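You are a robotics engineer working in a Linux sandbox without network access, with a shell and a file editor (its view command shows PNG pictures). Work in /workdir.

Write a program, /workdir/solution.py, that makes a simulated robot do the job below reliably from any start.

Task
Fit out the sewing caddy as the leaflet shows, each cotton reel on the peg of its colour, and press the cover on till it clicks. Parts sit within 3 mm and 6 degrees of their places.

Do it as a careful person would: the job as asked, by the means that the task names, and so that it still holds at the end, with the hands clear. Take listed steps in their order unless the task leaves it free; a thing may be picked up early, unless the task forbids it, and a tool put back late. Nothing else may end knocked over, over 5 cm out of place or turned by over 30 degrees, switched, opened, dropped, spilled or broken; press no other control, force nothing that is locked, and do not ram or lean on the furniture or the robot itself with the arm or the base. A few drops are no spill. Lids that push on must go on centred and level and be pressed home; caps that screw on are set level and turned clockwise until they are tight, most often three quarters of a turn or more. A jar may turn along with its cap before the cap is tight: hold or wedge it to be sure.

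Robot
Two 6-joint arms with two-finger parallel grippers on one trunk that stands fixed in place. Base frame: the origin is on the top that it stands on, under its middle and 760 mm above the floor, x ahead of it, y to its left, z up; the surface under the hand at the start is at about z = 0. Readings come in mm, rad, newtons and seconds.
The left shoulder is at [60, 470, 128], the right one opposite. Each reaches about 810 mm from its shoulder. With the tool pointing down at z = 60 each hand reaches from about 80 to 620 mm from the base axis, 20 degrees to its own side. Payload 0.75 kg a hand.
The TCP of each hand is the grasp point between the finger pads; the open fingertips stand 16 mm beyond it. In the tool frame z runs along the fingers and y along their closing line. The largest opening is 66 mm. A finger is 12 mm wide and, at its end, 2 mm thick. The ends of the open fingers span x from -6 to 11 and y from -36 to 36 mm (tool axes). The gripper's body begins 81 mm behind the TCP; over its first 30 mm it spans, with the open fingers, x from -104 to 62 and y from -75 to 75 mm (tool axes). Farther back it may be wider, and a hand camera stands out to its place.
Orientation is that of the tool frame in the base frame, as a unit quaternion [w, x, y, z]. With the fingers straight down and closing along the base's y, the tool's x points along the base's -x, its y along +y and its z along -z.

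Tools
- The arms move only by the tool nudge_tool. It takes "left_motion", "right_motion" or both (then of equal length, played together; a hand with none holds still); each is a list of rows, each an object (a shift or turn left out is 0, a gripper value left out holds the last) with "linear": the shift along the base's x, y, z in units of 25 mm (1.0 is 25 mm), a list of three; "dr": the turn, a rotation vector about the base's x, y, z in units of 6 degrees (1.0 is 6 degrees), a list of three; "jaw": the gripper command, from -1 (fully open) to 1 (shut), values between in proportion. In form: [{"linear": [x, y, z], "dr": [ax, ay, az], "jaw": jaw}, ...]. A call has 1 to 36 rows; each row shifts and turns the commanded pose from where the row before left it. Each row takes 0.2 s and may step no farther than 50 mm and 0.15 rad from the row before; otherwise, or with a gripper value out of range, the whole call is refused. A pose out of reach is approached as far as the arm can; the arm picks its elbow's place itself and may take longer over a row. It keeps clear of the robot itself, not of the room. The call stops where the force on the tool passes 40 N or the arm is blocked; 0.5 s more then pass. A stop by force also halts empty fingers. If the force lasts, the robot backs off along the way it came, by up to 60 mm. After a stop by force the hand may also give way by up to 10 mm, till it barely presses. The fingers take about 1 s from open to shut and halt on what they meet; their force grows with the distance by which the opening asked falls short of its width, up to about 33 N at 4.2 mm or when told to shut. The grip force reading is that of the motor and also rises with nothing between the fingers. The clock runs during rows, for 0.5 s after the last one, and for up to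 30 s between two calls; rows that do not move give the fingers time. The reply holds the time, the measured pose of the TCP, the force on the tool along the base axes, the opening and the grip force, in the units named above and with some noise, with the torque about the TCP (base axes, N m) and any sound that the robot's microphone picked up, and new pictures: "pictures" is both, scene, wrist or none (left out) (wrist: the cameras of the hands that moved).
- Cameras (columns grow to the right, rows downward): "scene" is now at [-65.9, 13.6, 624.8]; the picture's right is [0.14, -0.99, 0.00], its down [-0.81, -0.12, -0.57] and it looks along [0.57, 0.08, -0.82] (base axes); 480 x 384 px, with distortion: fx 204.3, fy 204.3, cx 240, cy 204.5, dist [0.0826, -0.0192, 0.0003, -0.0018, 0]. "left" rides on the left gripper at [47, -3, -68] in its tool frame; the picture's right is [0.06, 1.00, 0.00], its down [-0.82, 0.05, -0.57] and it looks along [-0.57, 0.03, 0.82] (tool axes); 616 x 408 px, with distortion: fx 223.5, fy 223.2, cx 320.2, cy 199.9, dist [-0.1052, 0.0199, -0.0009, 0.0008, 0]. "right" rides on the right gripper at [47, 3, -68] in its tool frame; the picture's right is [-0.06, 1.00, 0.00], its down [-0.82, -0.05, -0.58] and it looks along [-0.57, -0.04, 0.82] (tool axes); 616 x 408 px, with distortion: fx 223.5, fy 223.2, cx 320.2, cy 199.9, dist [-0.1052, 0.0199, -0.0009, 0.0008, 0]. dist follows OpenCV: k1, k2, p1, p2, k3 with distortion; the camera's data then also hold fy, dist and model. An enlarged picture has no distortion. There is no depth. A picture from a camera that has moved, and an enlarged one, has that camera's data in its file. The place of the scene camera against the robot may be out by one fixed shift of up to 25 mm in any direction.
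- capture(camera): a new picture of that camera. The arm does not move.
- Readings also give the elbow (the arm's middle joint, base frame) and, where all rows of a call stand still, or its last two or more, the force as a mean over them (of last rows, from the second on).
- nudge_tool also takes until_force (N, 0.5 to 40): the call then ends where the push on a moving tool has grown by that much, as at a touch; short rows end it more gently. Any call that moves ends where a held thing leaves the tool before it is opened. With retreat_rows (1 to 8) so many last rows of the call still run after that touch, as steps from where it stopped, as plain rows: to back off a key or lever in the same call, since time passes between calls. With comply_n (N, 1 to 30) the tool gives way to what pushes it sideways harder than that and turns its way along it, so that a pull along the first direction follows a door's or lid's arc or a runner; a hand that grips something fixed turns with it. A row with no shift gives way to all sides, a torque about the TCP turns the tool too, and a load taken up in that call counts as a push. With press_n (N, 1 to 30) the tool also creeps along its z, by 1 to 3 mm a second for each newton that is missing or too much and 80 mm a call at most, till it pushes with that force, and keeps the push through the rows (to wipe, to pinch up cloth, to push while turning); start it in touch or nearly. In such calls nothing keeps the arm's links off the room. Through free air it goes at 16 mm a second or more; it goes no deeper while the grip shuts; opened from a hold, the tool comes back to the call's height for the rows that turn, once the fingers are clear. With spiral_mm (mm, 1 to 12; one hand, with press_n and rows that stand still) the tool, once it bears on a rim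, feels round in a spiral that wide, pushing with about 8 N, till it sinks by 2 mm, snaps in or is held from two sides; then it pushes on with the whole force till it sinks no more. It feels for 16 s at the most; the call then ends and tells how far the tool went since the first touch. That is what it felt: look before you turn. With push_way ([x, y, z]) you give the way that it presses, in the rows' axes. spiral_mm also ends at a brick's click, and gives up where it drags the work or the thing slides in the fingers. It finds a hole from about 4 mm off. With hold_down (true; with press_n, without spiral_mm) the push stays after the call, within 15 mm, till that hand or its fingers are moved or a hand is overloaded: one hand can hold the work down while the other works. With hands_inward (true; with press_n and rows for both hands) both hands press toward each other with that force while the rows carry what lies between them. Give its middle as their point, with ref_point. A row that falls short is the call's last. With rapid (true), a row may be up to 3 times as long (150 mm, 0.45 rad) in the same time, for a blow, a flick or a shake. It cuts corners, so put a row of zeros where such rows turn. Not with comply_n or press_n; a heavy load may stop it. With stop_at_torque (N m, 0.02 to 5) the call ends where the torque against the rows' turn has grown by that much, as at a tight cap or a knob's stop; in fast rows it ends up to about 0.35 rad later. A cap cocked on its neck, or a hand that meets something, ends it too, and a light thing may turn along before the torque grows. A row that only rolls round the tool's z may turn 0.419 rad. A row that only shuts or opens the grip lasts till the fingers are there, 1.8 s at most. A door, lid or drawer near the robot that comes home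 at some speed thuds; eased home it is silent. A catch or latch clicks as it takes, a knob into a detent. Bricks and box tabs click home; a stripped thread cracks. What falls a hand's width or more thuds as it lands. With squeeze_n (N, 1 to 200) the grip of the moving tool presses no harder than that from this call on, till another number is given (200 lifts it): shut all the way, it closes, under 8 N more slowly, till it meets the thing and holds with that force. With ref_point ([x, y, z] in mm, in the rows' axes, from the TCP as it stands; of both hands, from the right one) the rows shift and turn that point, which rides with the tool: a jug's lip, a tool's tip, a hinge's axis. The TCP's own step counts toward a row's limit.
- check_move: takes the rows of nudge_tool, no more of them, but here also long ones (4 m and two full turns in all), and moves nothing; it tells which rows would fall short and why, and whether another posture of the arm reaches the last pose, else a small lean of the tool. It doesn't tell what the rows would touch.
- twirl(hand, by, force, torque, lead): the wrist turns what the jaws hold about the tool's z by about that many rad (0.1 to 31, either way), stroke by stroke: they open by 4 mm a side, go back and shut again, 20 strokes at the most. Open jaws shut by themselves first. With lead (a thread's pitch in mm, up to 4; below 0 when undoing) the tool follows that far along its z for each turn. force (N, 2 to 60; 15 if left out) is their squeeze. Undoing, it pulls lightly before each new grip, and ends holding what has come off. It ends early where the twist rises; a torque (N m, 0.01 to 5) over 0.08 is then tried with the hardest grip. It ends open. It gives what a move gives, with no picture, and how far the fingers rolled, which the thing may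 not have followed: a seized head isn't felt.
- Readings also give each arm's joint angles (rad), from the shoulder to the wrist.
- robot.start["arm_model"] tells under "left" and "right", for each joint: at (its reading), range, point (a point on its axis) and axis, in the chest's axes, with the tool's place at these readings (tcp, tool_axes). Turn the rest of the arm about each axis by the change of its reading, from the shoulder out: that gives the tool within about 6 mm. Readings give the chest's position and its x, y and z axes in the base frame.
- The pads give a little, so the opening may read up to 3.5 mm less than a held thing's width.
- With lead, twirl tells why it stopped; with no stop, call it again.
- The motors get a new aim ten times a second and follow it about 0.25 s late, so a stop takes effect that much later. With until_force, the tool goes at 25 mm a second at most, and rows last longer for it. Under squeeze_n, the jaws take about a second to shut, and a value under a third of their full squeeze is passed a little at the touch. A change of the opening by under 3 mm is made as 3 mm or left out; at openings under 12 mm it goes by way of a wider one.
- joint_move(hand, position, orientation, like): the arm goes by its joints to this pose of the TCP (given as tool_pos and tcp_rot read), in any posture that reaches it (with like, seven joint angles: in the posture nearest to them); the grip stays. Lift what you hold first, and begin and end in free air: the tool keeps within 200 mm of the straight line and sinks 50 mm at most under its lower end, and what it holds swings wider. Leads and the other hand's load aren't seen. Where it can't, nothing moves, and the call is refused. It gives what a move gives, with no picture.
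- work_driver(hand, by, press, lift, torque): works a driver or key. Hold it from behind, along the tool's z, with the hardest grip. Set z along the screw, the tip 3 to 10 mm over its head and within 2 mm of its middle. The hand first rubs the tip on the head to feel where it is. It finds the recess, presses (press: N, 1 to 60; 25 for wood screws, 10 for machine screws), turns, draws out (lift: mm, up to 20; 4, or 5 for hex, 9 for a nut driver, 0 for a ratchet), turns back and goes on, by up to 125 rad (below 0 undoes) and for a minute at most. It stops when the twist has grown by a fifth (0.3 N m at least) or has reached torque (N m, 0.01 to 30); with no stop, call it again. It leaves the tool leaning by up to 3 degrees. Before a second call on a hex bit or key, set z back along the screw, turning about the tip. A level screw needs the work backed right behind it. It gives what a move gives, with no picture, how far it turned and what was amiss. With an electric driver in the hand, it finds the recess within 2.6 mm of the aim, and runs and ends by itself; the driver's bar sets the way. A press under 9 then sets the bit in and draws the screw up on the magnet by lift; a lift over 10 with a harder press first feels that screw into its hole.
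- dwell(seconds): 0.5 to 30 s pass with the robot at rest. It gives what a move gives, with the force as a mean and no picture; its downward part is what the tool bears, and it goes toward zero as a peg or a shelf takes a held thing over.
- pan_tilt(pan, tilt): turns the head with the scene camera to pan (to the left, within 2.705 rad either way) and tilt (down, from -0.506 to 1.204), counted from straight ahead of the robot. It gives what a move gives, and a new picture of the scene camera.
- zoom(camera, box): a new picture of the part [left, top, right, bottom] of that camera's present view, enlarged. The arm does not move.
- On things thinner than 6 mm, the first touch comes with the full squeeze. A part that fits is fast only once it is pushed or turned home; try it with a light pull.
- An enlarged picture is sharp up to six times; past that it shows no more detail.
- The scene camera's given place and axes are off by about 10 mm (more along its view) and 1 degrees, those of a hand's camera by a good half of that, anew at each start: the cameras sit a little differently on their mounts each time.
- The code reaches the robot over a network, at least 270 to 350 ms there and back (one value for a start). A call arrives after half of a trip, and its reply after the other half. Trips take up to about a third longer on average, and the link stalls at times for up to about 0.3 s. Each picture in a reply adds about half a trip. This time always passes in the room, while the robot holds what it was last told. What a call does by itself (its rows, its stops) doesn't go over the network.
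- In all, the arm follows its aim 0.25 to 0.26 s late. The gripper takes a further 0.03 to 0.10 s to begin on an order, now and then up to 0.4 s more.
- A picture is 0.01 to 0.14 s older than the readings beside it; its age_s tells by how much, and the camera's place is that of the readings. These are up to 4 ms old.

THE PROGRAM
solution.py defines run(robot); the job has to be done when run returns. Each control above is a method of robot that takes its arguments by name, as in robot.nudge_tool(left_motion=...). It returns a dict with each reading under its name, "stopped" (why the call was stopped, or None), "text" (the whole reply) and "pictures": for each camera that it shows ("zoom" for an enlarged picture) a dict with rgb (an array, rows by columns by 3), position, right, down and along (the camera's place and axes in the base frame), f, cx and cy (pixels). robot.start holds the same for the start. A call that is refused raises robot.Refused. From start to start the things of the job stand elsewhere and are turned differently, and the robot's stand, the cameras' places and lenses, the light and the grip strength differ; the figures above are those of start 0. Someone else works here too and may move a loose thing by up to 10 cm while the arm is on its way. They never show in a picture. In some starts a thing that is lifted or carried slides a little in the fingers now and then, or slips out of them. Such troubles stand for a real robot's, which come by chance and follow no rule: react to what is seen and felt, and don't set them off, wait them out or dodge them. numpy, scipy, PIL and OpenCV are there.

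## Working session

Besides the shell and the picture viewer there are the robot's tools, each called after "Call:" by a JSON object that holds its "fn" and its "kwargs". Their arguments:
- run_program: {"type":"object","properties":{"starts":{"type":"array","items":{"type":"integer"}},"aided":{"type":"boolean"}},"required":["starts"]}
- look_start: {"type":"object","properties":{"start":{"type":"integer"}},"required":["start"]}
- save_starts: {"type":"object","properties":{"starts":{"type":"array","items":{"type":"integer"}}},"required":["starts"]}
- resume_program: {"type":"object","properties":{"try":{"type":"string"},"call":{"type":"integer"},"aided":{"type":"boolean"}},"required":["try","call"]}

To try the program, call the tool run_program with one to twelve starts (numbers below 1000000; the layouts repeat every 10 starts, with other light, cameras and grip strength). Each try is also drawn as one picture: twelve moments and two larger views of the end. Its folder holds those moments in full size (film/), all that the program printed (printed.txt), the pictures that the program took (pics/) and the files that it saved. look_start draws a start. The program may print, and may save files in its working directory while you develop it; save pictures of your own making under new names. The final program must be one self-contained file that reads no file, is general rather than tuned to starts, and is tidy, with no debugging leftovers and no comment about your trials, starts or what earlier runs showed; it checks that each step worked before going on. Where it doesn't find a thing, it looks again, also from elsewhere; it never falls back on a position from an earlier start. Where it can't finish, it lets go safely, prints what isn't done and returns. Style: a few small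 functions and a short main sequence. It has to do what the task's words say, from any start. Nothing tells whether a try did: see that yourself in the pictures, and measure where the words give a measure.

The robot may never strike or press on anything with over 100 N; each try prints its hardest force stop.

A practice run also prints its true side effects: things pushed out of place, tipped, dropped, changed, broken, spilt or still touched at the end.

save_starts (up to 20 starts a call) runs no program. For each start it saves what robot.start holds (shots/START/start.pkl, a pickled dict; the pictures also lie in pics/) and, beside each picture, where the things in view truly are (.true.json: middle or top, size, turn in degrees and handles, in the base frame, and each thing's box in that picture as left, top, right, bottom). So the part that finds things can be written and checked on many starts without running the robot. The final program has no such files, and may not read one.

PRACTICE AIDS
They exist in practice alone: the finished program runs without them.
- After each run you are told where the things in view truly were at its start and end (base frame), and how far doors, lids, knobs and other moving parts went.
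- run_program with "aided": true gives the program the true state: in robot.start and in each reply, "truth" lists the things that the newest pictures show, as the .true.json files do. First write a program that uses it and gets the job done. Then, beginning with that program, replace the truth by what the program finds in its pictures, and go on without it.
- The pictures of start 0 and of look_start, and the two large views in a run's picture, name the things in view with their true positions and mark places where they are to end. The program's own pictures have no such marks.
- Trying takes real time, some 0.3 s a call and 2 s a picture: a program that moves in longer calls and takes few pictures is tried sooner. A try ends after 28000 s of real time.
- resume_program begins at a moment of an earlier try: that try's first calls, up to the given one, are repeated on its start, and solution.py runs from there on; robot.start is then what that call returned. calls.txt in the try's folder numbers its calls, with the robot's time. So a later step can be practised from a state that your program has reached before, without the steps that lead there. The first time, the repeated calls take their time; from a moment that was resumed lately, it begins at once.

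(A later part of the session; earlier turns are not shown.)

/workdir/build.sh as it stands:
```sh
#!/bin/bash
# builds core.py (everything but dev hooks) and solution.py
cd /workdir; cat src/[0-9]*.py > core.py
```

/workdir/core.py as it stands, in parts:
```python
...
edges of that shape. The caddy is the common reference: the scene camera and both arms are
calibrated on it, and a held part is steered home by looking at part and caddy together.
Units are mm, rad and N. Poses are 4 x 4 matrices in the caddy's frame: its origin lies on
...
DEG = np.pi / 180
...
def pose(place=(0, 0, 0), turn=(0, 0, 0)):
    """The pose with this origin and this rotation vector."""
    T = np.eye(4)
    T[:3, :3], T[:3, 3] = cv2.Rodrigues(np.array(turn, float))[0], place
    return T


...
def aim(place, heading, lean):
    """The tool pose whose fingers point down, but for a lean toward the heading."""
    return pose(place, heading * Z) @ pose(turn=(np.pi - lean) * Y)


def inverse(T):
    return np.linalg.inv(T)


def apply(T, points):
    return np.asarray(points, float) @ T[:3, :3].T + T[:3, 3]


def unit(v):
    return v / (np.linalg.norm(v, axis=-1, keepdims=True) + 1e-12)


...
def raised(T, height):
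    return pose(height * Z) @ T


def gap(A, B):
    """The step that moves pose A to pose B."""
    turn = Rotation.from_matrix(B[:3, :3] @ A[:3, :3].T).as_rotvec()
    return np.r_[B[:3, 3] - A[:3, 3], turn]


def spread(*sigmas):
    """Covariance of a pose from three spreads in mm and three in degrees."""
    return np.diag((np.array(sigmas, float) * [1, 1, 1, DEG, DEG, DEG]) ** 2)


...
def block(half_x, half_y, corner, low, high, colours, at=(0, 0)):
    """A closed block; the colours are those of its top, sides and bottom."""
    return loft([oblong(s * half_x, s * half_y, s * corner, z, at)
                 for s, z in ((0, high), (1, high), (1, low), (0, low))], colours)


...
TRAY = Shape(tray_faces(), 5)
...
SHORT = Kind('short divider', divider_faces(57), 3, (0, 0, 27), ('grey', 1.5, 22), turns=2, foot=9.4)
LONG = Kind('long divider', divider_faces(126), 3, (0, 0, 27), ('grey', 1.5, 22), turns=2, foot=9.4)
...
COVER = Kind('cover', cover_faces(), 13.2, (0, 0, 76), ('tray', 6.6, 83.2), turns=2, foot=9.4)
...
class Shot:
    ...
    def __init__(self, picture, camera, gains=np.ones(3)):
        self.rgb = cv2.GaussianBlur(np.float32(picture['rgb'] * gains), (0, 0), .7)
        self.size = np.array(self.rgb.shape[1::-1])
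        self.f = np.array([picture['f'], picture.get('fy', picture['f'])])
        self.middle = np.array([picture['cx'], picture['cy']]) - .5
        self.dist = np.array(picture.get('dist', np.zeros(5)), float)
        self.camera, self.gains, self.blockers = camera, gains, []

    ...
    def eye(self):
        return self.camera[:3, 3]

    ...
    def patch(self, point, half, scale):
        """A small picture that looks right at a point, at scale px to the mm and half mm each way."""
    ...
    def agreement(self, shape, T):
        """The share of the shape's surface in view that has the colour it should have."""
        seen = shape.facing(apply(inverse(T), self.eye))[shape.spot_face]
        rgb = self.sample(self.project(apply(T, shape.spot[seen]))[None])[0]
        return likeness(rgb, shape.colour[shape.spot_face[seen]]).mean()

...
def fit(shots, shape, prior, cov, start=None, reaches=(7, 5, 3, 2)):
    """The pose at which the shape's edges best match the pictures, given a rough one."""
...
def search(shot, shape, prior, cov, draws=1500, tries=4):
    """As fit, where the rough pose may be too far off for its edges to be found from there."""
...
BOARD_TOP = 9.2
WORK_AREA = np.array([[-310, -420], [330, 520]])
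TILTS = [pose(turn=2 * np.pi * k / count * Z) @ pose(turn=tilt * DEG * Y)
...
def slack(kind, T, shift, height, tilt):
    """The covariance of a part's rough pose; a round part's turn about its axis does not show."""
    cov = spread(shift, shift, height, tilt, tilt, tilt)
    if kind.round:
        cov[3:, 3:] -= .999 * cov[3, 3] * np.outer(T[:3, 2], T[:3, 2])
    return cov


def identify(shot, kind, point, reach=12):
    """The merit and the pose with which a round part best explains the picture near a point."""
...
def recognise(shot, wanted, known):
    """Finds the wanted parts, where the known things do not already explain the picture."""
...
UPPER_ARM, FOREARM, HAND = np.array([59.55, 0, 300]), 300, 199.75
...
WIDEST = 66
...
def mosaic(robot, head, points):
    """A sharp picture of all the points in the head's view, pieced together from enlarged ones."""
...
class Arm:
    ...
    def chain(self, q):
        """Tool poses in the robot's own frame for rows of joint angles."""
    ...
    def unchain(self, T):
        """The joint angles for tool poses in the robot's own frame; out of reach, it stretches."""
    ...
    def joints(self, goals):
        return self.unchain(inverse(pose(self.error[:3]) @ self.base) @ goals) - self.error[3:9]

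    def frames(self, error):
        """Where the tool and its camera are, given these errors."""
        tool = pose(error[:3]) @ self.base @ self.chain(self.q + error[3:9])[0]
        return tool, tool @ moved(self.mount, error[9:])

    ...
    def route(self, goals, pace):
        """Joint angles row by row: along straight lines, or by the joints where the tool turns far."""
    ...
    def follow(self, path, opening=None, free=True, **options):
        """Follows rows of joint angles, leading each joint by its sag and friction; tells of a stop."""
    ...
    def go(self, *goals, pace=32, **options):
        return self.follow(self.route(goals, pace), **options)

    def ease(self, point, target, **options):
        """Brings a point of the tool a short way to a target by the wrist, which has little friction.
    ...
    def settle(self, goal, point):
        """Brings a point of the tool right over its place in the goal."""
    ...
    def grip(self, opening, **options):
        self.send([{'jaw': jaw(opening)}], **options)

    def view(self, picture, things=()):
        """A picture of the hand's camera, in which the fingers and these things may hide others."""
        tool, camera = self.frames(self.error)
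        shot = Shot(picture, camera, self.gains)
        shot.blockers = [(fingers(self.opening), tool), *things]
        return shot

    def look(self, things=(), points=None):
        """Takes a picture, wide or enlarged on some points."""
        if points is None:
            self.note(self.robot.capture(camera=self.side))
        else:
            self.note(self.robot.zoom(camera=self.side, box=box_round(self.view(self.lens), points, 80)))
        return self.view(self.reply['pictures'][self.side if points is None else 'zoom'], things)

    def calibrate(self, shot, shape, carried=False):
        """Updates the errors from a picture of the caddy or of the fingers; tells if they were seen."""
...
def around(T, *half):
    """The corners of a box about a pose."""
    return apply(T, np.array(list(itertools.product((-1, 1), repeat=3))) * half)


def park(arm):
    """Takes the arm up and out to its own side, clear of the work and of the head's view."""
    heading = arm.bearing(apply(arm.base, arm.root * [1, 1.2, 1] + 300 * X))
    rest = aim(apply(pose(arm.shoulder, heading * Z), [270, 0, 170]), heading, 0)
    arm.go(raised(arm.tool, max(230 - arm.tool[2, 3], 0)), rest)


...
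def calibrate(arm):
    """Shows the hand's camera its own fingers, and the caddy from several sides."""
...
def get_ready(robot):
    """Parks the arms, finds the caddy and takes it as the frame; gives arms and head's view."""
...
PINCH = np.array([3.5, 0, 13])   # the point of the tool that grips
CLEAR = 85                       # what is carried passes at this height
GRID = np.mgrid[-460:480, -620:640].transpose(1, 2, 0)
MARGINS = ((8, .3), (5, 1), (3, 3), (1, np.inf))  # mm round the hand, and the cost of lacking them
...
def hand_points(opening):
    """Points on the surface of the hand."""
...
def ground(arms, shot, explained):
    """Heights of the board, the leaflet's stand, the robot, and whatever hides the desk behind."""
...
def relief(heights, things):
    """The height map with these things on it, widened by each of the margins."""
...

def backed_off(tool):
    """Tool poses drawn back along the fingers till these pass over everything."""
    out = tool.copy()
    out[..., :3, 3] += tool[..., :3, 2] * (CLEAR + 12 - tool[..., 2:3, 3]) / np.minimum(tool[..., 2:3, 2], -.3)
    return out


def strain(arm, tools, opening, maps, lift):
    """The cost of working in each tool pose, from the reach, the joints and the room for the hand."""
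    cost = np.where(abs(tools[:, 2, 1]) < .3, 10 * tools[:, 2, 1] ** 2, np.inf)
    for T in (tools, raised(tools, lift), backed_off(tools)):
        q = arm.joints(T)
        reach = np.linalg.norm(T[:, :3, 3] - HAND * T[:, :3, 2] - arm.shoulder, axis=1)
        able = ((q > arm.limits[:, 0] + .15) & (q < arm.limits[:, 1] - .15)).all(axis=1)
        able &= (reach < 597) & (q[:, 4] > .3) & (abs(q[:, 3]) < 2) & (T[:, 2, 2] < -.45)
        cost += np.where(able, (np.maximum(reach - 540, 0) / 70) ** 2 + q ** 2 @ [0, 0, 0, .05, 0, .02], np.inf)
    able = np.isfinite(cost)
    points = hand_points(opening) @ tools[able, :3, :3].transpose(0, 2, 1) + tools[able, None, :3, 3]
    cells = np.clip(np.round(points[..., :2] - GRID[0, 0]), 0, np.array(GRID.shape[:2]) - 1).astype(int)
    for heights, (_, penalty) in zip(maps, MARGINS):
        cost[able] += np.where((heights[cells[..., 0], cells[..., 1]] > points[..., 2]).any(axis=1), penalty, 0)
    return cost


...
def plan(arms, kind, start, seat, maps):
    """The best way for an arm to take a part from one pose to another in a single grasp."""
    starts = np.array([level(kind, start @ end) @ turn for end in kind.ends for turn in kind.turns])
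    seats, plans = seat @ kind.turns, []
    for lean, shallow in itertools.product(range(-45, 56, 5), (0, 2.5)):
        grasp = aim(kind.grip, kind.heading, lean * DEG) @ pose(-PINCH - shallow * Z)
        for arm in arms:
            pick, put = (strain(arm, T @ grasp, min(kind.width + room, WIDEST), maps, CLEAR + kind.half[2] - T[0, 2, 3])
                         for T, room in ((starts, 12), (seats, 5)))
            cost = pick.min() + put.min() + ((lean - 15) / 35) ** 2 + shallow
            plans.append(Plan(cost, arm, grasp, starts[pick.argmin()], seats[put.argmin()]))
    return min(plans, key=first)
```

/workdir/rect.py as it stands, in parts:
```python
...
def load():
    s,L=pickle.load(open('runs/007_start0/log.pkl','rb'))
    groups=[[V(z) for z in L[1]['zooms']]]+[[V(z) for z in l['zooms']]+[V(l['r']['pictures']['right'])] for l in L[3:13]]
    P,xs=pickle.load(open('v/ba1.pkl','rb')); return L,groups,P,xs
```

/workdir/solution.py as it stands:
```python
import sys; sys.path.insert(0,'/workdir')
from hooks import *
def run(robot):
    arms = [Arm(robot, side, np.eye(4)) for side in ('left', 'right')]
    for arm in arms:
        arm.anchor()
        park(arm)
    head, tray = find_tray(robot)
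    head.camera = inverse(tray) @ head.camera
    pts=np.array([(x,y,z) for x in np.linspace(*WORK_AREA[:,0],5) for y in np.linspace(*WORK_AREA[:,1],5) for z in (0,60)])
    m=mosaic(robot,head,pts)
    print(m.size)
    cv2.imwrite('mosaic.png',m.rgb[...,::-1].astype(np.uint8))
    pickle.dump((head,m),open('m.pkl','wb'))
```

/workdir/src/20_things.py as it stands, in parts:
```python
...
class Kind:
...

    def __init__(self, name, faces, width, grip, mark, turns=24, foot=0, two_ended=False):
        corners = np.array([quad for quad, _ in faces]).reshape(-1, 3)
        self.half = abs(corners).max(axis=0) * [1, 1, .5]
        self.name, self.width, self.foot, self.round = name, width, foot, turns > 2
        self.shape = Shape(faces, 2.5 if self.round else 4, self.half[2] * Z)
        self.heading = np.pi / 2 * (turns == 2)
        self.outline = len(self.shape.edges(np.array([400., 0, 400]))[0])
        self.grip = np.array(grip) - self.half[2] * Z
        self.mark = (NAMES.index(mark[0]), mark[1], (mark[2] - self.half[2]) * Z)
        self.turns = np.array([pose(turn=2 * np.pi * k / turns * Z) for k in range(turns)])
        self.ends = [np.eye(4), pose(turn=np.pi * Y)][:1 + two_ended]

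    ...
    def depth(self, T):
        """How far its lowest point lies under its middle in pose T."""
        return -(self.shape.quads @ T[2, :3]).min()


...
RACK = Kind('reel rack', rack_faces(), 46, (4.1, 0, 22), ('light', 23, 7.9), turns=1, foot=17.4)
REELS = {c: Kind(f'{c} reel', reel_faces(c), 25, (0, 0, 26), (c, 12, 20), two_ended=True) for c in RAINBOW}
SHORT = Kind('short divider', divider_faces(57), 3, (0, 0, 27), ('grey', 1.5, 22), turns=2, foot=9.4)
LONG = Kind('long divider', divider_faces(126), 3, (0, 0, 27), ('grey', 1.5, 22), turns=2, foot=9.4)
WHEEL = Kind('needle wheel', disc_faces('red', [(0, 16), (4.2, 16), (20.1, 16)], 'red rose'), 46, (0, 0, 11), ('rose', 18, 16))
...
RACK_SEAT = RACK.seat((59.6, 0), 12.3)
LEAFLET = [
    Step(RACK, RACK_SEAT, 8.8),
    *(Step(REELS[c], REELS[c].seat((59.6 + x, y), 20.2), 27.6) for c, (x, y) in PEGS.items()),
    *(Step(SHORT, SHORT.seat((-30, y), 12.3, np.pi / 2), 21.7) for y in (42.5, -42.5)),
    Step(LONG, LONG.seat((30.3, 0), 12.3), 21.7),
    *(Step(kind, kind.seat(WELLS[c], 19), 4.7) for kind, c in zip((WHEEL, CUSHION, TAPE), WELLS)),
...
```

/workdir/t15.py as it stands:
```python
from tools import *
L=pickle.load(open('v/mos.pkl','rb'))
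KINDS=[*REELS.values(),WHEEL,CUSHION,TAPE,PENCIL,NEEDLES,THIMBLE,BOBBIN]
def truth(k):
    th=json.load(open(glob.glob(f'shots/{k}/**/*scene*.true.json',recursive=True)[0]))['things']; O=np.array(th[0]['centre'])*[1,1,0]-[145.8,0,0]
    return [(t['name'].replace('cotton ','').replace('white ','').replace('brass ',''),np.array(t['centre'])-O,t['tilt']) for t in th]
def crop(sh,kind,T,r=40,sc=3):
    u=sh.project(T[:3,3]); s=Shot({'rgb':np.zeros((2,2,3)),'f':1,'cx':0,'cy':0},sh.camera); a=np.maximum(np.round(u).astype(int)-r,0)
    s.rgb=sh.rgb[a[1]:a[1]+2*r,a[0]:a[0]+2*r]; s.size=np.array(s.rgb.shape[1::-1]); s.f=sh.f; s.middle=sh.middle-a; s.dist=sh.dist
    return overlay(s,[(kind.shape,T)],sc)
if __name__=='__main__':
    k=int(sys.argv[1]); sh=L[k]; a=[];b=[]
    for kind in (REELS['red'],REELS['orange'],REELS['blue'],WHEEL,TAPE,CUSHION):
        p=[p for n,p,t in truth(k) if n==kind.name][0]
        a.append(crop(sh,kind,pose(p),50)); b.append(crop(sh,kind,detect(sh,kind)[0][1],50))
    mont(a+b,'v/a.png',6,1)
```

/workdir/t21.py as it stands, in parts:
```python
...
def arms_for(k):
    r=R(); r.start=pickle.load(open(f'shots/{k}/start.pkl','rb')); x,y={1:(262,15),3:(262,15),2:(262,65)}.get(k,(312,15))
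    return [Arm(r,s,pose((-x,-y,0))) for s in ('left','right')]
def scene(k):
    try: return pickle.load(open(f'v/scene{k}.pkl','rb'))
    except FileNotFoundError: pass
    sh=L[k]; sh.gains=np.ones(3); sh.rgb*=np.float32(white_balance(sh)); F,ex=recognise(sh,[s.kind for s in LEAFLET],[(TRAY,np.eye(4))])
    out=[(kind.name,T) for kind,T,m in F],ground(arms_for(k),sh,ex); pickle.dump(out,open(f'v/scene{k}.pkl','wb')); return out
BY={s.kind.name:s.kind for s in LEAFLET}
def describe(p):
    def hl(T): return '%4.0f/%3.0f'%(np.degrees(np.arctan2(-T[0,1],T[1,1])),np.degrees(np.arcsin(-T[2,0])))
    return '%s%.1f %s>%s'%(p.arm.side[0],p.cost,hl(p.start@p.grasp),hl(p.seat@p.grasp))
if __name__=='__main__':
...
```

View /workdir/start0/pics/000_scene.png

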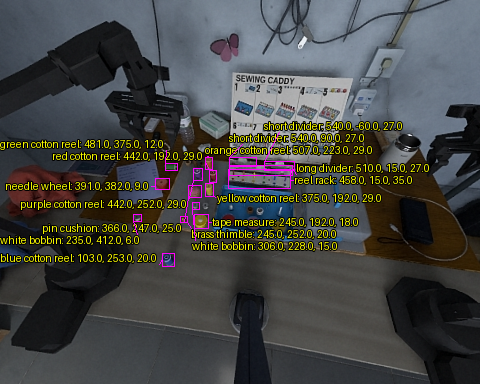

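View /workdir/v/a.png

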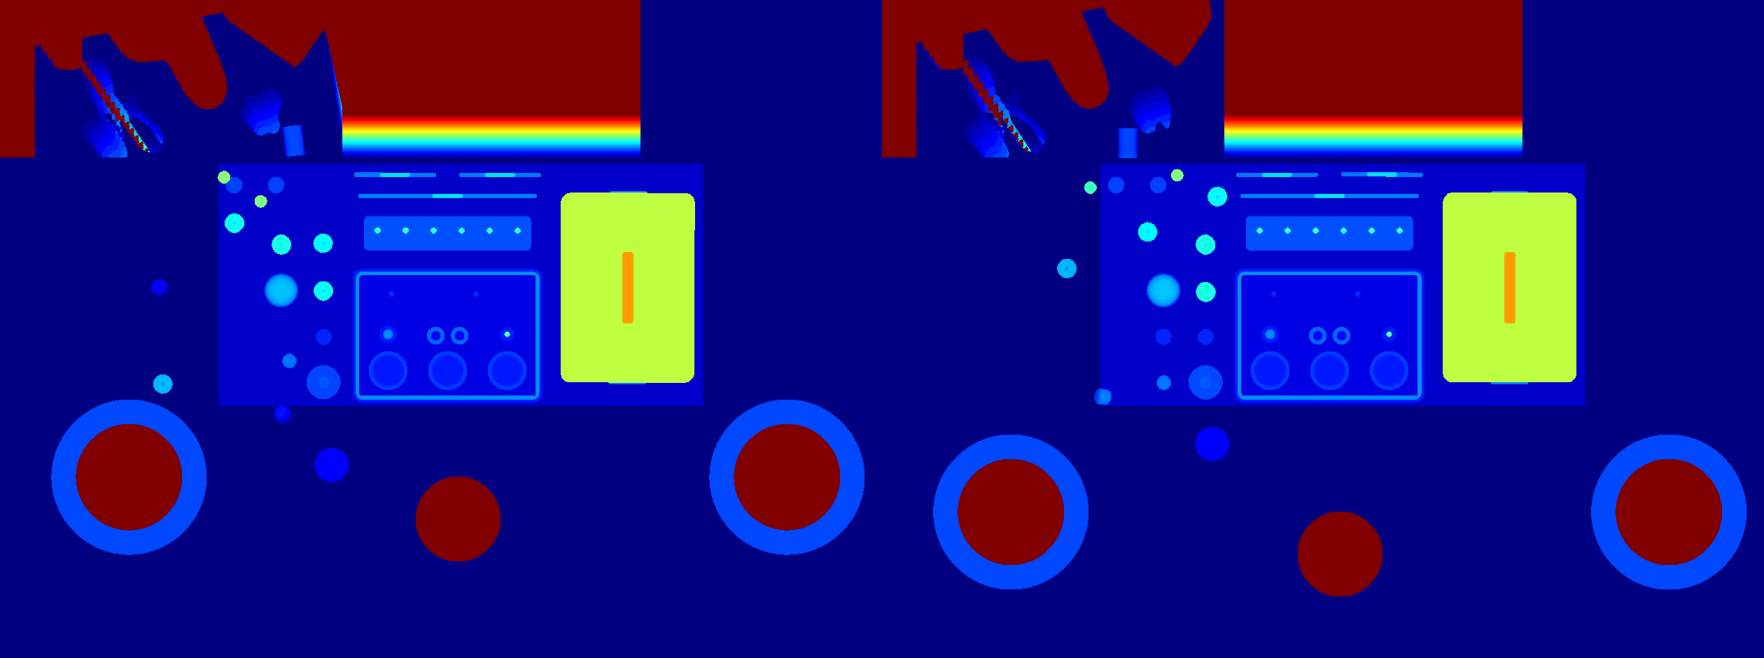

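```bash
cd /workdir; export OMP_NUM_THREADS=1 OPENBLAS_NUM_THREADS=1; ./build.sh; cat > t22.py <<'E'
from t21 import *
k=0
F,H=scene(k); arms=arms_for(k); loose=[(BY[n],T) for n,T in F]
for kind,T in loose:
    if kind not in (SHORT,LONG): continue
    print(kind.name,T[:3,3])
    maps=relief(H,[(TRAY,np.eye(4))]+[(a.shape,t) for a,t in loose if t is not T and a in (SHORT,LONG,COVER)])
    for arm in arms:
      for lean in range(10,56,5):
        grasp=aim(kind.grip,kind.heading,lean*DEG)@pose(-PINCH)
        tools=T@kind.turns@grasp
        i=np.argmax(-np.sign(arm.root[1])*tools[:,1,2]); t=tools[i]
        reach=[np.linalg.norm(a[:3,3]-HAND*a[:3,2]-arm.shoulder) for a in (t,raised(t,CLEAR-9.4),backed_off(t))]
        pts=apply(t,hand_points(15)); c=np.round(pts[:,:2]-GRID[0,0]).astype(int)
        cl=[(pts[:,2]-m[c[:,0],c[:,1]]) for m in maps]
        print(arm.side,lean,np.round(reach),arm.joints(t)[0],[round(a.min(),1) for a in cl],hand_points(15)[cl[-1].argmin()], strain(arm,tools,15,maps,CLEAR-9.4)[i].round(1))
E
python t22.py
```

```text
long divider [199.21   0.27  26.92]
left 10 [628. 647. 633.] [ 0.75  1.18  0.2   0.13  1.64 -0.8 ] [np.float64(20.9), np.float64(22.5), np.float64(23.0), np.float64(23.5)] [ 8.5 -9.5 15.6] inf
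left 15 [615. 634. 618.] [ 0.73  1.19  0.2   0.19  1.58 -0.82] [np.float64(17.4), np.float64(22.1), np.float64(22.6), np.float64(23.1)] [ 8.5 -9.5 15.6] inf
left 20 [603. 621. 602.] [ 0.71  1.09  0.39  0.26  1.42 -0.87] [np.float64(16.2), np.float64(21.3), np.float64(22.3), np.float64(22.8)] [ 8.5 -9.5 15.6] inf
left 25 [591. 609. 587.] [ 0.68  0.98  0.64  0.35  1.25 -0.95] [np.float64(12.9), np.float64(19.8), np.float64(20.3), np.float64(22.5)] [ 8.5 -9.5 15.6] inf
left 30 [579. 596. 573.] [ 0.66  0.92  0.79  0.45  1.13 -1.04] [np.float64(11.6), np.float64(16.2), np.float64(18.6), np.float64(22.2)] [ 8.5 -9.5 15.6] 1.3
left 35 [568. 584. 558.] [ 0.64  0.87  0.9   0.56  1.04 -1.14] [np.float64(10.3), np.float64(14.5), np.float64(16.8), np.float64(21.3)] [ 14.7  22.9 -15. ] 0.8
left 40 [558. 573. 544.] [ 0.62  0.85  1.    0.69  0.97 -1.26] [np.float64(8.9), np.float64(12.8), np.float64(14.9), np.float64(19.0)] [ 14.7  22.9 -15. ] 0.4
left 45 [549. 562. 531.] [ 0.6   0.83  1.07  0.82  0.92 -1.39] [np.float64(7.5), np.float64(11.0), np.float64(12.9), np.float64(16.6)] [ 14.7  22.9 -15. ] 0.3
left 50 [540. 552. 518.] [ 0.58  0.82  1.13  0.97  0.89 -1.53] [np.float64(6.0), np.float64(9.2), np.float64(10.9), np.float64(14.2)] [ 14.7  22.9 -15. ] 0.3
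left 55 [533. 543. 505.] [ 0.56  0.82  1.19  1.12  0.88 -1.67] [np.float64(4.5), np.float64(7.3), np.float64(8.8), np.float64(11.6)] [ 14.7  22.9 -15. ] 0.3
right 10 [649. 667. 653.] [-0.79  1.19  0.2  -0.12  1.63  0.77] [np.float64(21.8), np.float64(22.5), np.float64(23.0), np.float64(23.5)] [ 8.5  9.5 15.6] inf
right 15 [636. 654. 637.] [-0.77  1.19  0.2  -0.18  1.57  0.79] [np.float64(21.4), np.float64(22.1), np.float64(22.6), np.float64(23.1)] [ 8.5  9.5 15.6] inf
right 20 [623. 640. 622.] [-0.75  1.2   0.2  -0.25  1.51  0.81] [np.float64(21.0), np.float64(21.8), np.float64(22.3), np.float64(22.8)] [ 8.5  9.5 15.6] inf
right 25 [610. 627. 606.] [-0.72  1.21  0.2  -0.32  1.44  0.84] [np.float64(19.6), np.float64(21.5), np.float64(22.0), np.float64(22.5)] [ 8.5  9.5 15.6] inf
right 30 [598. 615. 590.] [-0.7   1.06  0.52 -0.41  1.24  0.94] [np.float64(17.9), np.float64(21.2), np.float64(21.7), np.float64(22.2)] [ 8.5  9.5 15.6] inf
right 35 [587. 602. 575.] [-0.68  0.98  0.7  -0.52  1.1   1.04] [np.float64(16.1), np.float64(20.9), np.float64(21.4), np.float64(21.9)] [ 8.5  9.5 15.6] inf
right 40 [576. 590. 561.] [-0.66  0.93  0.83 -0.64  1.01  1.16] [np.float64(14.3), np.float64(20.7), np.float64(21.2), np.float64(21.7)] [ 8.5  9.5 15.6] 1.0
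right 45 [566. 579. 546.] [-0.64  0.91  0.92 -0.78  0.94  1.28] [np.float64(12.3), np.float64(19.0), np.float64(21.1), np.float64(21.6)] [ 8.5  9.5 15.6] 0.6
right 50 [557. 569. 532.] [-0.62  0.89  1.   -0.92  0.89  1.42] [np.float64(10.2), np.float64(13.0), np.float64(18.0), np.float64(21.4)] [ 8.5  9.5 15.6] 0.5
right 55 [550. 559. 518.] [-0.61  0.88  1.06 -1.08  0.87  1.57] [np.float64(5.7), np.float64(8.5), np.float64(12.4), np.float64(18.4)] [ 17.72 -29.48 -30.  ] 0.4
short divider [229.67 -74.81  26.37]
left 10 [701. 718. 705.] [ 0.8   1.21  0.2   0.12  1.61 -0.76] [np.float64(-8.5), np.float64(-1.7), np.float64(2.9), np.float64(7.5)] [ 14.  80. -76.] inf
left 15 [688. 704. 689.] [ 0.78  1.21  0.2   0.18  1.55 -0.78] [np.float64(-11.1), np.float64(-4.2), np.float64(0.3), np.float64(4.9)] [ 14.  80. -76.] inf
left 20 [675. 691. 673.] [ 0.76  1.21  0.2   0.25  1.49 -0.8 ] [np.float64(-14.3), np.float64(-7.4), np.float64(-2.9), np.float64(1.7)] [ 14.  80. -76.] inf
left 25 [662. 678. 657.] [ 0.74  1.22  0.2   0.32  1.43 -0.83] [np.float64(-18.1), np.float64(-11.3), np.float64(-6.7), np.float64(-2.1)] [ 14.  80. -76.] inf
left 30 [650. 665. 641.] [ 0.73  1.23  0.2   0.39  1.36 -0.86] [np.float64(-22.5), np.float64(-15.6), np.float64(-11.1), np.float64(-6.5)] [ 14.  80. -76.] inf
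left 35 [638. 653. 625.] [ 0.71  1.24  0.2   0.47  1.31 -0.9 ] [np.float64(-27.5), np.float64(-20.6), np.float64(-16.0), np.float64(-11.4)] [ 14.  80. -76.] inf
left 40 [627. 641. 610.] [ 0.69  1.26  0.2   0.55  1.25 -0.94] [np.float64(-32.9), np.float64(-26.0), np.float64(-21.5), np.float64(-16.9)] [ 14.  80. -76.] inf
left 45 [617. 629. 595.] [ 0.67  1.28  0.2   0.64  1.19 -1.  ] [np.float64(-38.8), np.float64(-32.0), np.float64(-27.4), np.float64(-22.8)] [ 14.  80. -76.] inf
left 50 [608. 619. 580.] [ 0.65  1.3   0.2   0.73  1.14 -1.06] [np.float64(-45.2), np.float64(-38.3), np.float64(-33.7), np.float64(-29.1)] [ 14.  80. -76.] inf
left 55 [601. 609. 566.] [ 0.64  1.19  0.46  0.89  1.01 -1.24] [np.float64(-51.9), np.float64(-45.0), np.float64(-40.4), np.float64(-35.8)] [ 14.  80. -76.] inf
right 10 [622. 641. 628.] [-0.66  1.18  0.2  -0.14  1.65  0.89] [np.float64(-8.6), np.float64(-1.7), np.float64(2.9), np.float64(7.4)] [ 14. -80. -76.] inf
right 15 [611. 629. 614.] [-0.64  1.19  0.2  -0.21  1.6   0.91] [np.float64(-11.2), np.float64(-4.3), np.float64(0.3), np.float64(4.9)] [ 14. -80. -76.] inf
right 20 [599. 618. 600.] [-0.62  1.05  0.49 -0.29  1.4   0.97] [np.float64(-14.4), np.float64(-7.5), np.float64(-2.9), np.float64(1.6)] [ 14. -80. -76.] inf
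right 25 [589. 606. 587.] [-0.59  0.96  0.67 -0.38  1.27  1.05] [np.float64(-18.2), np.float64(-11.3), np.float64(-6.8), np.float64(-2.2)] [ 14. -80. -76.] inf
right 30 [578. 595. 574.] [-0.57  0.91  0.8  -0.48  1.17  1.14] [np.float64(-22.6), np.float64(-15.7), np.float64(-11.2), np.float64(-6.6)] [ 14. -80. -76.] inf
right 35 [569. 584. 561.] [-0.54  0.88  0.9  -0.59  1.09  1.23] [np.float64(-27.6), np.float64(-20.7), np.float64(-16.1), np.float64(-11.5)] [ 14. -80. -76.] inf
right 40 [560. 574. 549.] [-0.52  0.85  0.98 -0.71  1.03  1.34] [np.float64(-33.0), np.float64(-26.2), np.float64(-21.6), np.float64(-17.0)] [ 14. -80. -76.] inf
right 45 [551. 565. 537.] [-0.5   0.84  1.05 -0.83  0.99  1.46] [np.float64(-38.9), np.float64(-32.1), np.float64(-27.5), np.float64(-22.9)] [ 14. -80. -76.] inf
right 50 [544. 556. 526.] [-0.48  0.84  1.11 -0.97  0.97  1.58] [np.float64(-45.3), np.float64(-38.4), np.float64(-33.8), np.float64(-29.3)] [ 14. -80. -76.] inf
right 55 [538. 548. 516.] [-0.46  0.84  1.15 -1.1   0.97  1.7 ] [np.float64(-54.1), np.float64(-47.2), np.float64(-42.6), np.float64(-38.0)] [ 14. -80. -76.] inf
short divider [224.42  74.72  27.  ]
left 10 [601. 621. 608.] [ 0.63  1.06  0.44  0.14  1.55 -0.94] [np.float64(-0.1), np.float64(6.7), np.float64(11.3), np.float64(15.9)] [ 14.  80. -76.] inf
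left 15 [590. 610. 595.] [ 0.6   0.95  0.65  0.22  1.39 -0.99] [np.float64(-2.7), np.float64(4.2), np.float64(8.7), np.float64(13.3)] [ 14.  80. -76.] inf
left 20 [580. 599. 582.] [ 0.58  0.89  0.79  0.3   1.28 -1.05] [np.float64(-5.9), np.float64(1.0), np.float64(5.5), np.float64(10.1)] [ 14.  80. -76.] inf
left 25 [569. 588. 569.] [ 0.55  0.85  0.89  0.4   1.19 -1.13] [np.float64(-9.7), np.float64(-2.9), np.float64(1.7), np.float64(6.3)] [ 14.  80. -76.] 2.2
left 30 [559. 577. 557.] [ 0.53  0.82  0.98  0.5   1.12 -1.22] [np.float64(-14.1), np.float64(-7.3), np.float64(-2.7), np.float64(1.9)] [ 14.  80. -76.] 4.8
left 35 [550. 567. 545.] [ 0.5   0.79  1.06  0.62  1.06 -1.32] [np.float64(-19.1), np.float64(-12.2), np.float64(-7.6), np.float64(-3.0)] [ 14.  80. -76.] inf
left 40 [542. 557. 533.] [ 0.48  0.78  1.13  0.74  1.01 -1.43] [np.float64(-24.5), np.float64(-17.7), np.float64(-13.1), np.float64(-8.5)] [ 14.  80. -76.] inf
left 45 [534. 548. 523.] [ 0.45  0.77  1.18  0.87  0.99 -1.54] [np.float64(-30.4), np.float64(-23.6), np.float64(-19.0), np.float64(-14.4)] [ 14.  80. -76.] inf
left 50 [527. 539. 512.] [ 0.43  0.77  1.23  1.    0.98 -1.66] [np.float64(-34.8), np.float64(-27.9), np.float64(-23.3), np.float64(-18.7)] [ 14.  80. -76.] inf
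left 55 [521. 531. 503.] [ 0.41  0.78  1.27  1.12  0.98 -1.78] [np.float64(-39.4), np.float64(-30.5), np.float64(-24.2), np.float64(-19.6)] [  4.4  80.  -76. ] inf
right 10 [720. 736. 723.] [-0.83  1.21  0.2  -0.12  1.61  0.72] [np.float64(-0.1), np.float64(6.7), np.float64(11.3), np.float64(15.9)] [ 14. -80. -76.] inf
right 15 [706. 722. 706.] [-0.82  1.21  0.2  -0.18  1.54  0.74] [np.float64(-2.7), np.float64(4.2), np.float64(8.7), np.float64(13.3)] [ 14. -80. -76.] inf
right 20 [693. 708. 690.] [-0.8   1.22  0.2  -0.24  1.48  0.76] [np.float64(-5.9), np.float64(0.9), np.float64(5.5), np.float64(10.1)] [ 14. -80. -76.] inf
right 25 [679. 695. 673.] [-0.78  1.22  0.2  -0.31  1.41  0.79] [np.float64(-9.7), np.float64(-2.9), np.float64(1.7), np.float64(6.3)] [ 14. -80. -76.] inf
right 30 [667. 682. 657.] [-0.76  1.23  0.2  -0.38  1.35  0.82] [np.float64(-14.1), np.float64(-7.3), np.float64(-2.7), np.float64(1.9)] [ 14. -80. -76.] inf
right 35 [655. 669. 641.] [-0.75  1.24  0.2  -0.46  1.29  0.86] [np.float64(-19.1), np.float64(-12.2), np.float64(-7.6), np.float64(-3.1)] [ 14. -80. -76.] inf
right 40 [643. 656. 625.] [-0.73  1.26  0.2  -0.54  1.23  0.91] [np.float64(-24.5), np.float64(-17.7), np.float64(-13.1), np.float64(-8.5)] [ 14. -80. -76.] inf
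right 45 [633. 645. 609.] [-0.71  1.28  0.2  -0.62  1.17  0.96] [np.float64(-28.4), np.float64(-21.6), np.float64(-17.0), np.float64(-12.4)] [ 14. -80. -76.] inf
right 50 [623. 634. 594.] [-0.7   1.3   0.2  -0.71  1.11  1.02] [np.float64(-34.8), np.float64(-27.9), np.float64(-23.3), np.float64(-18.7)] [ 14. -80. -76.] inf
right 55 [615. 624. 578.] [-0.68  1.32  0.2  -0.81  1.07  1.09] [np.float64(-41.5), np.float64(-34.6), np.float64(-30.0), np.float64(-25.5)] [ 14. -80. -76.] inf
```

```bash
cd /workdir; ls runs/013_start20 runs/013_start20/pics | head -30; head -12 runs/013_start20/calls.txt | cut -c1-220; df -h . | tail -1; free -g | head -2; python - <<'E'
import pickle
s=pickle.load(open('shots/0/start.pkl','rb')); print(s.keys()); print(s['pictures']['left'].keys()); print(s['text'][:600] if 'text' in s else '')
E
```

```text
runs/013_start20:
calls.txt
film
film.png
m.pkl
mosaic.png
pics
printed.txt
solution.py

runs/013_start20/pics:
000_left.json
000_left.png
000_right.json
000_right.png
000_scene.json
000_scene.png
007_scene.json
007_scene.png
008_zoom.json
008_zoom.png
009_zoom.json
009_zoom.png
010_zoom.json
010_zoom.png
011_zoom.json
011_zoom.png
012_zoom.json
012_zoom.png
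013_zoom.json
1 0.9 s joint_move
2 3.9 s nudge_tool
3 5.0 s joint_move
4 10.7 s nudge_tool
5 12.2 s pan_tilt
6 12.8 s zoom
7 13.9 s zoom
8 14.5 s zoom
9 15.0 s zoom
10 15.6 s zoom
11 16.2 s zoom
12 16.8 s zoom
/dev/vda        252G  3.2G   79G   4% /
               total        used        free      shared  buff/cache   available
Mem:               3           0           3           0           0           3
dict_keys(['stopped', 'text', 'clock', 'left_tool_pos', 'left_tcp_rot', 'left_force', 'left_wrist_torque', 'left_gripper_width', 'left_grasp_force', 'left_joint angles', 'left_elbow', 'right_tool_pos', 'right_tcp_rot', 'right_force', 'right_wrist_torque', 'right_gripper_width', 'right_grasp_force', 'right_joint angles', 'right_elbow', 'chest position', 'chest axes', 'head pan, tilt', 'pictures', 'arm_model'])
dict_keys(['position', 'right', 'down', 'along', 'f', 'cx', 'cy', 'fy', 'dist', 'model', 'age_s', 'rgb'])
clock: 0.0
left_tool_pos: [314.8, 276.0, 280.5]
left_tcp_rot: [-0.006, 0.002, 1.0, 0.005]
left_force: [0.1, -0.9, 0.0]
left_wrist_torque: [-0.01, -0.02, 0.01]
left_gripper_width: 65.9
left_grasp_force: 0.0
left_joint angles: [0.651, -0.106, 0.0, 1.518, 0.0, 1.747, 0.648]
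left_elbow: [81.8, 452.8, 433.1]
right_tool_pos: [394.4, -470.7, 201.8]
right_tcp_rot: [-0.01, 0.003, 1.0, 0.001]
right_force: [0.4, -0.1, -0.2]
right_wrist_torque: [0.0, -0.01, 0.03]
right_gripper_width: 65.9
right_grasp_force: 0.0
right_joint angles: [-0.002, -0.065, 0.0, 1.735, 0.002, 1.492, 0.003]
right_elbow: [99.9, -469.
```

```bash
cd /workdir; python - <<'E'
import re
def sub(f,a,b,n=1):
    s=open(f).read(); assert a in s,(f,a); open(f,'w').write(s.replace(a,b) if n==0 else s.replace(a,b,n))
f='src/20_things.py'
sub(f,"turns=24, foot=0, two_ended=False):","turns=24, foot=0, tips=(0,)):")
sub(f,"self.ends = [np.eye(4), pose(turn=np.pi * Y)][:1 + two_ended]","self.ends = [pose(turn=tip * DEG * Y) for tip in tips]")
sub(f,"two_ended=True","tips=(0, 180)",0)
sub(f,"('grey', 1.5, 22), turns=2, foot=9.4)\nLONG","('grey', 1.5, 22), turns=2, foot=9.4, tips=(0, 6, -6))\nLONG")
f='src/35_find.py'
sub(f,"WORK_AREA = np.array([[-310, -420], [330, 520]])","WORK_AREA = np.mgrid[-310:331:160, -420:521:235, 0:61:60].reshape(3, -1).T")
f='src/40_arm.py'
sub(f,"""    def frames(self, error):""","""    def tools(self, path):
        return pose(self.error[:3]) @ self.base @ self.chain(path + self.error[3:9])

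    def frames(self, error):""")
f='src/55_plan.py'
sub(f,"""    points = hand_points(opening) @ tools[able, :3, :3].transpose(0, 2, 1) + tools[able, None, :3, 3]
    cells = np.clip(np.round(points[..., :2] - GRID[0, 0]), 0, np.array(GRID.shape[:2]) - 1).astype(int)
    for heights, (_, penalty) in zip(maps, MARGINS):
        cost[able] += np.where((heights[cells[..., 0], cells[..., 1]] > points[..., 2]).any(axis=1), penalty, 0)
    return cost
""","""    rooms = room(hand_points(opening), tools[able], maps)
    cost[able] += np.where(rooms.T < 0, [penalty for _, penalty in MARGINS], 0).sum(axis=1)
    return cost
""")
sub(f,"def backed_off(tool):",'''def room(body, tools, maps):
    """The least height of a body's points over each map, in each tool pose."""
    points = body @ tools[:, :3, :3].transpose(0, 2, 1) + tools[:, None, :3, 3]
    cells = np.clip(np.round(points[..., :2] - GRID[0, 0]), 0, np.array(GRID.shape[:2]) - 1).astype(int)
    return np.array([(points[..., 2] - heights[cells[..., 0], cells[..., 1]]).min(axis=1) for heights in maps])


def backed_off(tool):''')
sub(f,"min(kind.width + room, WIDEST)","min(kind.width + spare, WIDEST)")
sub(f,"for T, room in (","for T, spare in (")
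E
cat > src/60_bench.py <<'E'
# ---------------------------------------------------------------- keeping track of the parts

class Retry(Exception):
    """Something is not as expected; the step is to be begun anew after a look at the bench."""


class Bench:
    """The arms, the head's view, and where the parts are believed to be."""

    def __init__(self, robot):
        self.robot = robot
        self.arms, self.head = get_ready(robot)
        self.done, self.todo = [], list(LEAFLET)
        self.survey()

    def things(self, but=None):
        """Shapes and poses of the tray and of all parts but one."""
        parts = [(kind.shape, T) for kind, T in self.done + self.loose if T is not but]
        return [(TRAY, np.eye(4)), *parts]

    def maps(self, but=None):
        return relief(self.heights, self.things(but))

    def survey(self):
        """Looks over the whole bench with the arms out of the way."""
        for arm in self.arms:
            park(arm)
        shot, self.loose = mosaic(self.robot, self.head, WORK_AREA), []
        found, explained = recognise(shot, [step.kind for step in self.todo], self.things())
        self.loose = [(kind, T) for kind, T, _ in found]
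        self.heights = ground(self.arms, shot, explained)

    def claim(self, kind):
        """Takes a part of this kind off the list of loose ones and gives its pose."""
        for k, (other, T) in enumerate(self.loose):
            if other is kind:
                return self.loose.pop(k)[1]
        raise Retry(f'the {kind.name} was not found')

    def seat(self, step):
        """Where a part belongs; reels follow the rack."""
        return self.done[0][1] @ inverse(RACK_SEAT) @ step.seat if step.kind in REELS.values() else step.seat


def refine(shots, kind, T, cov):
    """A part's pose from close pictures: sought in a coarse copy of the first, then fitted in all."""
    size = min(np.linalg.norm(kind.half) + 15, 75)
    rough = search(shots[0].patch(T[:3, 3], size, 1.8), kind.shape, T, cov, 800, 2)
    return fit(shots, kind.shape, T, cov, rough.pose, (5, 4, 3, 3))


def sight(bench, arm, kind, T):
    """The pose of a loose part near pose T, from the hand's camera."""
    shot = arm.look(bench.things(), around(T, *kind.half + 22))
    if kind.round:
        merit, T = identify(shot, kind, apply(T, kind.mark[2]), 14)
        found = refine([shot], kind, T, slack(kind, T, 2, 2, .5 if T[2, 2] > .998 else 4))
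    else:
        found = refine([shot], kind, T, spread(4, 4, 2, 1, 1, 2))
        merit = found.share * shot.agreement(kind.shape, found.pose) / 2
    if merit < .12:
        raise Retry(f'the {kind.name} is not where it was')
    return found.pose


def in_hand(arm, kind, held, shots):
    """The pose of the held part in the tool's frame, measured anew."""
    tool = arm.tool
    lever = np.cross(np.eye(3), held[:3, 3] - PINCH).T
    J = np.block([[tool[:3, :3], tool[:3, :3] @ lever], [np.zeros((3, 3)), tool[:3, :3]]])
    found = refine(shots, kind, tool @ held, J @ spread(2, .7, 2, 1, 5, 1.5) @ J.T)
    return inverse(tool) @ found.pose


E
cat > src/70_handle.py <<'E'
# ---------------------------------------------------------------- handling the parts

def travel(arm, goal, maps, load=np.zeros((0, 3)), **options):
    """Goes to a pose by as small a detour, up and toward the shoulder, as keeps clear of all."""
    def detour(T, size):
        inward = (arm.shoulder - T[:3, 3]) * [1, 1, 0]
        return pose(size * Z + unit(inward) * np.clip(np.linalg.norm(inward) - 380, 0, size)) @ T

    def risk(path):
        return np.maximum(10 - room(body, arm.tools(path), maps[:1]), 0).sum() + .3 * len(path)

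    body = np.r_[hand_points(max(arm.opening, options.get('opening', 0))), load]
    paths = [arm.route([detour(arm.tool, size), detour(goal, size), goal], 32) for size in (30, 60, 120)]
    if arm.follow(min([arm.route([goal], 32), *paths], key=risk), **options):
        raise Retry('the arm was stopped on its way')


def lift(arm, kind, held):
    """Raises the held part till it passes over everything."""
    T = arm.tool @ held
    arm.go(raised(arm.tool, max(CLEAR - T[2, 3] + kind.depth(T), 0)), pace=16)


def check_grip(arm, kind):
    if not max(kind.width - 7, -2) < arm.opening < kind.width + 3:
        raise Retry(f'the {kind.name} is not in the fingers')


def pick(bench, kind, seat):
    """Takes up a part in a grasp that suits its seat; gives that plan."""
    T, opening = bench.claim(kind), min(kind.width + 12, WIDEST)
    maps = bench.maps()
    way = plan(bench.arms, kind, T, seat, maps)
    for _ in range(3):
        arm = way.arm
        for other in bench.arms:
            if other is not arm:
                park(other)
        travel(arm, backed_off(way.start @ way.grasp), maps, opening=opening)
        T = sight(bench, arm, kind, T)
        way = plan([arm], kind, T, seat, maps)
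        if not np.isfinite(way.cost):
            raise Retry(f'the {kind.name} cannot be gripped')
        if np.linalg.norm(gap(arm.tool, backed_off(way.start @ way.grasp)) * [1, 1, 1, 60, 60, 60]) < 25:
            break
    goal = way.start @ way.grasp
    arm.go(raised(goal, CLEAR + 12 - goal[2, 3]), raised(goal, 20))
    arm.go(goal, pace=12)
    arm.settle(goal, PINCH)
    arm.look()
    arm.grip(0)
    check_grip(arm, kind)
    lift(arm, kind, inverse(way.grasp))
    check_grip(arm, kind)
    return way


def look_at_seat(bench, arm, kind, held):
    """Calibrates the arm on the caddy and measures the held part in the same view."""
    things = bench.things()
    wide = arm.look([*things[1:], (kind.shape, arm.tool @ held)])
    arm.calibrate(wide, TRAY)
    wide = arm.view(arm.reply['pictures'][arm.side])
    close = arm.look(points=around(arm.tool @ held, *kind.half + 8))
    check_grip(arm, kind)
    return in_hand(arm, kind, held, [wide, close])


def insert(bench, step, way):
    """Carries the held part over its seat, steers it in, and lets go; gives its pose."""
    arm, kind, seat, held = way.arm, step.kind, way.seat, inverse(way.grasp)
    foot = -kind.half[2] * Z
    travel(arm, raised(seat, CLEAR - apply(seat, foot)[2]) @ way.grasp, bench.maps(), apply(held, kind.shape.point[::5]))
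    held = look_at_seat(bench, arm, kind, held)
    arm.go(raised(seat, step.depth + 7) @ inverse(held), pace=16)
    held = look_at_seat(bench, arm, kind, held)
    goal = seat @ inverse(held)
    arm.settle(raised(goal, step.depth + 5), apply(held, foot))
    held = look_at_seat(bench, arm, kind, held)
    goal = seat @ inverse(held)
    arm.settle(raised(goal, step.depth + 4), apply(held, foot))
    arm.ease(apply(held, foot), apply(raised(seat, step.depth - 4), foot), free=False)
    arm.go(raised(goal, -2.5), pace=8, free=False)
    arm.look()
    arm.grip(kind.width + 5)
    arm.go(raised(arm.tool, CLEAR + 12 - arm.tool[2, 3]), pace=16)
    shot = arm.look(bench.things()[1:], around(seat, *kind.half + 15))
    return refine([shot], kind, seat, slack(kind, seat, 1.5, 2, 2)).pose


E
cat > src/90_main.py <<'E'
def fit_part(bench, step):
    way = pick(bench, step.kind, bench.seat(step))
    bench.done.append((step.kind, insert(bench, step, way)))
    bench.todo.remove(step)


def run(robot):
    bench = Bench(robot)
    while bench.todo:
        fit_part(bench, bench.todo[0])
E
sed -i 's/bench.todo.remove(step)/bench.todo.pop(0)/' src/90_main.py
cat > hooks.py <<'E'
"""dev hooks: logging, state dumps for resuming, overlays"""
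import core, pickle, numpy as np, os, time, traceback, warnings, json, functools
from core import *
from tools import overlay
warnings.simplefilter('ignore')
np.set_printoptions(precision=1,suppress=True,linewidth=190)
U=np.array([1,1,1,DEG,DEG,DEG]); MOVES=[]; S=dict(n=0,clock=0,step=0)
KINDS={s.kind.name:s.kind for s in LEAFLET}
class Proxy:
    def __init__(s,r): s.r=r; s.start=r.start; s.Refused=r.Refused
    def __getattr__(s,name):
        f=getattr(s.r,name)
        def g(**k):
            out=f(**k); S['n']+=1; S['clock']=out.get('clock',0); S['last']=out
            for p in out.get('pictures',{}).values(): p['n']=S['n']
            if out.get('stopped'): log('STOPPED',name,out['stopped'])
            ex=[l for l in out.get('text','').split('\n') if 'sound' in l.lower() or 'click' in l.lower() or 'thud' in l.lower()]
            if ex: log('SOUND',ex)
            return out
        return g
def log(*a): print('[%d]'%S['n'],*a,flush=True)
def ids(o):
    if isinstance(o,Proxy): return 'robot'
    if isinstance(o,Kind): return 'k'+o.name
    if o is TRAY: return 'TRAY'
    if isinstance(o,Shape):
        for k in KINDS.values():
            if o is k.shape: return 's'+k.name
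class P(pickle.Pickler):
    def persistent_id(s,o): return ids(o)
def dump(o,f):
    with open(f,'wb') as h: P(h).dump(o)
def load(f,robot=None):
    class Un(pickle.Unpickler):
        def persistent_load(s,i): return robot if i=='robot' else TRAY if i=='TRAY' else KINDS[i[1:]] if i[0]=='k' else KINDS[i[1:]].shape
    return Un(open(f,'rb')).load()
def wrap(owner,name):
    def deco(g):
        f=getattr(owner,name); setattr(owner,name,functools.wraps(f)(lambda *a,**k:g(f,*a,**k))); return g
    return deco
def hl(T): return '%.0f/%.0f'%(np.degrees(np.arctan2(-T[0,1],T[1,1])),np.degrees(np.arcsin(-T[2,0])))
def describe(p): return '%s%.1f %s>%s'%(p.arm.side[0],p.cost,hl(p.start@p.grasp),hl(p.seat@p.grasp))
def name_of(shape): return (ids(shape) or 'fing').replace(' ','_')
@wrap(Shot,'__init__')
def _(f,s,picture,*a,**k): f(s,picture,*a,**k); s.n=picture.get('n')
def pack(sh):
    d={k:v for k,v in sh.__dict__.items() if k!='rgb'}; d['blockers']=[(b if ids(b) else 2*float(abs(b.quads[0,0,1])),T) for b,T in sh.blockers]; return d
VERB=os.path.exists('/workdir/verbose')
@wrap(Arm,'follow')
def _(f,s,path,*a,**k):
    q0=s.q; bias=s.bias.copy(); r=f(s,path,*a,**k); miss=gap(s.tools(path[-1:])[0]@pose(PINCH),s.tool@pose(PINCH))/U
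    MOVES.append(dict(n=S['n'],side=s.side,q0=q0,path=path,q=s.q,cmd=s.unchain(s.command)[0],stop=r,force=s.reply[s.side+'_force'],opening=s.opening,bias=bias,free=k.get('free',True)))
    if VERB: log('   move',len(path)-1,'by',gap(s.tools(path[:1])[0]@pose(PINCH),s.tools(path[-1:])[0]@pose(PINCH))[:3],'miss',miss,'F',np.array(s.reply[s.side+'_force']))
    return r
@wrap(Arm,'grip')
def _(f,s,o,**k):
    a=s.tool; f(s,o,**k); log('  grip %.1f -> %.1f F%.0f'%(o,s.opening,s.reply[s.side+'_grasp_force']),'moved',(gap(a,s.tool)/U)[:3])
@wrap(Arm,'calibrate')
def _(f,s,shot,shape,**k):
    a=s.tool; r=f(s,shot,shape,**k)
    if VERB or not r: log('  calib',r,gap(a,s.tool)/U)
    return r
@wrap(core,'plan')
def _(f,*a,**k):
    p=f(*a,**k); log('  plan',describe(p),'at',p.start[:3,3],'tilt %.0f'%np.degrees(np.arccos(np.clip(p.start[2,2],-1,1)))); return p
@wrap(core,'refine')
def _(f,shots,kind,T,cov,*a,**k):
    r=f(shots,kind,T,cov,*a,**k); tag='%04d_%s'%(S['n'],kind.name.replace(' ','_'))
    log('  refine',kind.name,gap(T,r.pose)/U,'share %.2f n %d'%(r.share,r.count),'at',r.pose[:3,3],'axis',r.pose[:2,2]/DEG)
    os.makedirs('o',exist_ok=True); dump(([pack(s) for s in shots],kind,T,cov,r.pose),f'o/{tag}.pkl')
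    return r
def state(bench):
    k=len(LEAFLET)-len(bench.todo); dump((bench,S['n']),'state_%02d_%d.pkl'%(k,S['n'])); dump(MOVES,'moves.pkl')
@wrap(core,'fit_part')
def _(f,bench,step,*a):
    state(bench); log('== step',len(bench.done),step.kind.name,'t=%.0f'%S['clock']); return f(bench,step,*a)
def resume(robot,path):
    robot=Proxy(robot); bench,S['n']=load(path,robot); bench.todo=LEAFLET[len(bench.done):]; return bench
E
cat > solution.py <<'E'
import sys; sys.path.insert(0,'/workdir')
from hooks import *
def run(robot):
    bench=Bench(Proxy(robot))
    try:
        for k in range(3): core.fit_part(bench,bench.todo[0])
    except Retry as e: log('RETRY',e)
    state(bench)
E
touch verbose; ./build.sh; export OMP_NUM_THREADS=1 OPENBLAS_NUM_THREADS=1; python -c "import hooks"; python t21.py 0 5 | cut -c1-900
```

```text
0 9s  |reel l0.7-0/30>-0/30 |red  l0.0-30/16>-45/15 |oran l0.0-30/15>-60/15 |yell l0.0-45/15>-60/15 |gree l0.993/-49>-90/40 |blue l0.1-75/24>-75/25 |purp l0.6-15/35>-90/35 |shor r1.290/30>-0/30 |shor l0.7-90/25>-0/25 |long l5.8-90/30>-90/30 |need l0.0-15/10>-45/10 |pin  l0.1-30/15>-135/15 |tape l0.3-60/15>-60/15 |chal l0.0-30/15>-60/15 |need l0.0-30/15>-60/15 |thim l0.5-45/0>-60/0 |bobb l0.4-60/21>-30/20 |bobb l0.1-45/21>-60/20 |bobb l0.1-45/20>-60/20 |cove r0.1-0/20>90/20
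5 8s  |reel l0.7-0/30>-0/30 |red  l0.0-30/15>-45/15 |oran l0.0-30/15>-60/15 |yell l0.10/20>-75/20 |gree l0.0-30/15>-60/15 |blue l0.1-15/25>-75/25 |purp l0.6-15/35>-90/35 |shor l0.7-90/25>-0/25 |shor r1.090/35>-0/35 |long l5.8-90/30>-90/30 |need l0.0-15/10>-45/10 |pin  l0.1-45/15>-135/15 |tape l0.3-60/15>-60/15 |chal l0.0-30/15>-60/15 |need linf-92/47>45/-45 |thim l0.5-45/-0>-60/0 |bobb l0.4-12/18>-30/20 |bobb l0.4-135/20>-60/20 |bobb l0.1-45/20>-60/20 |cove r0.10/20>90/20
```

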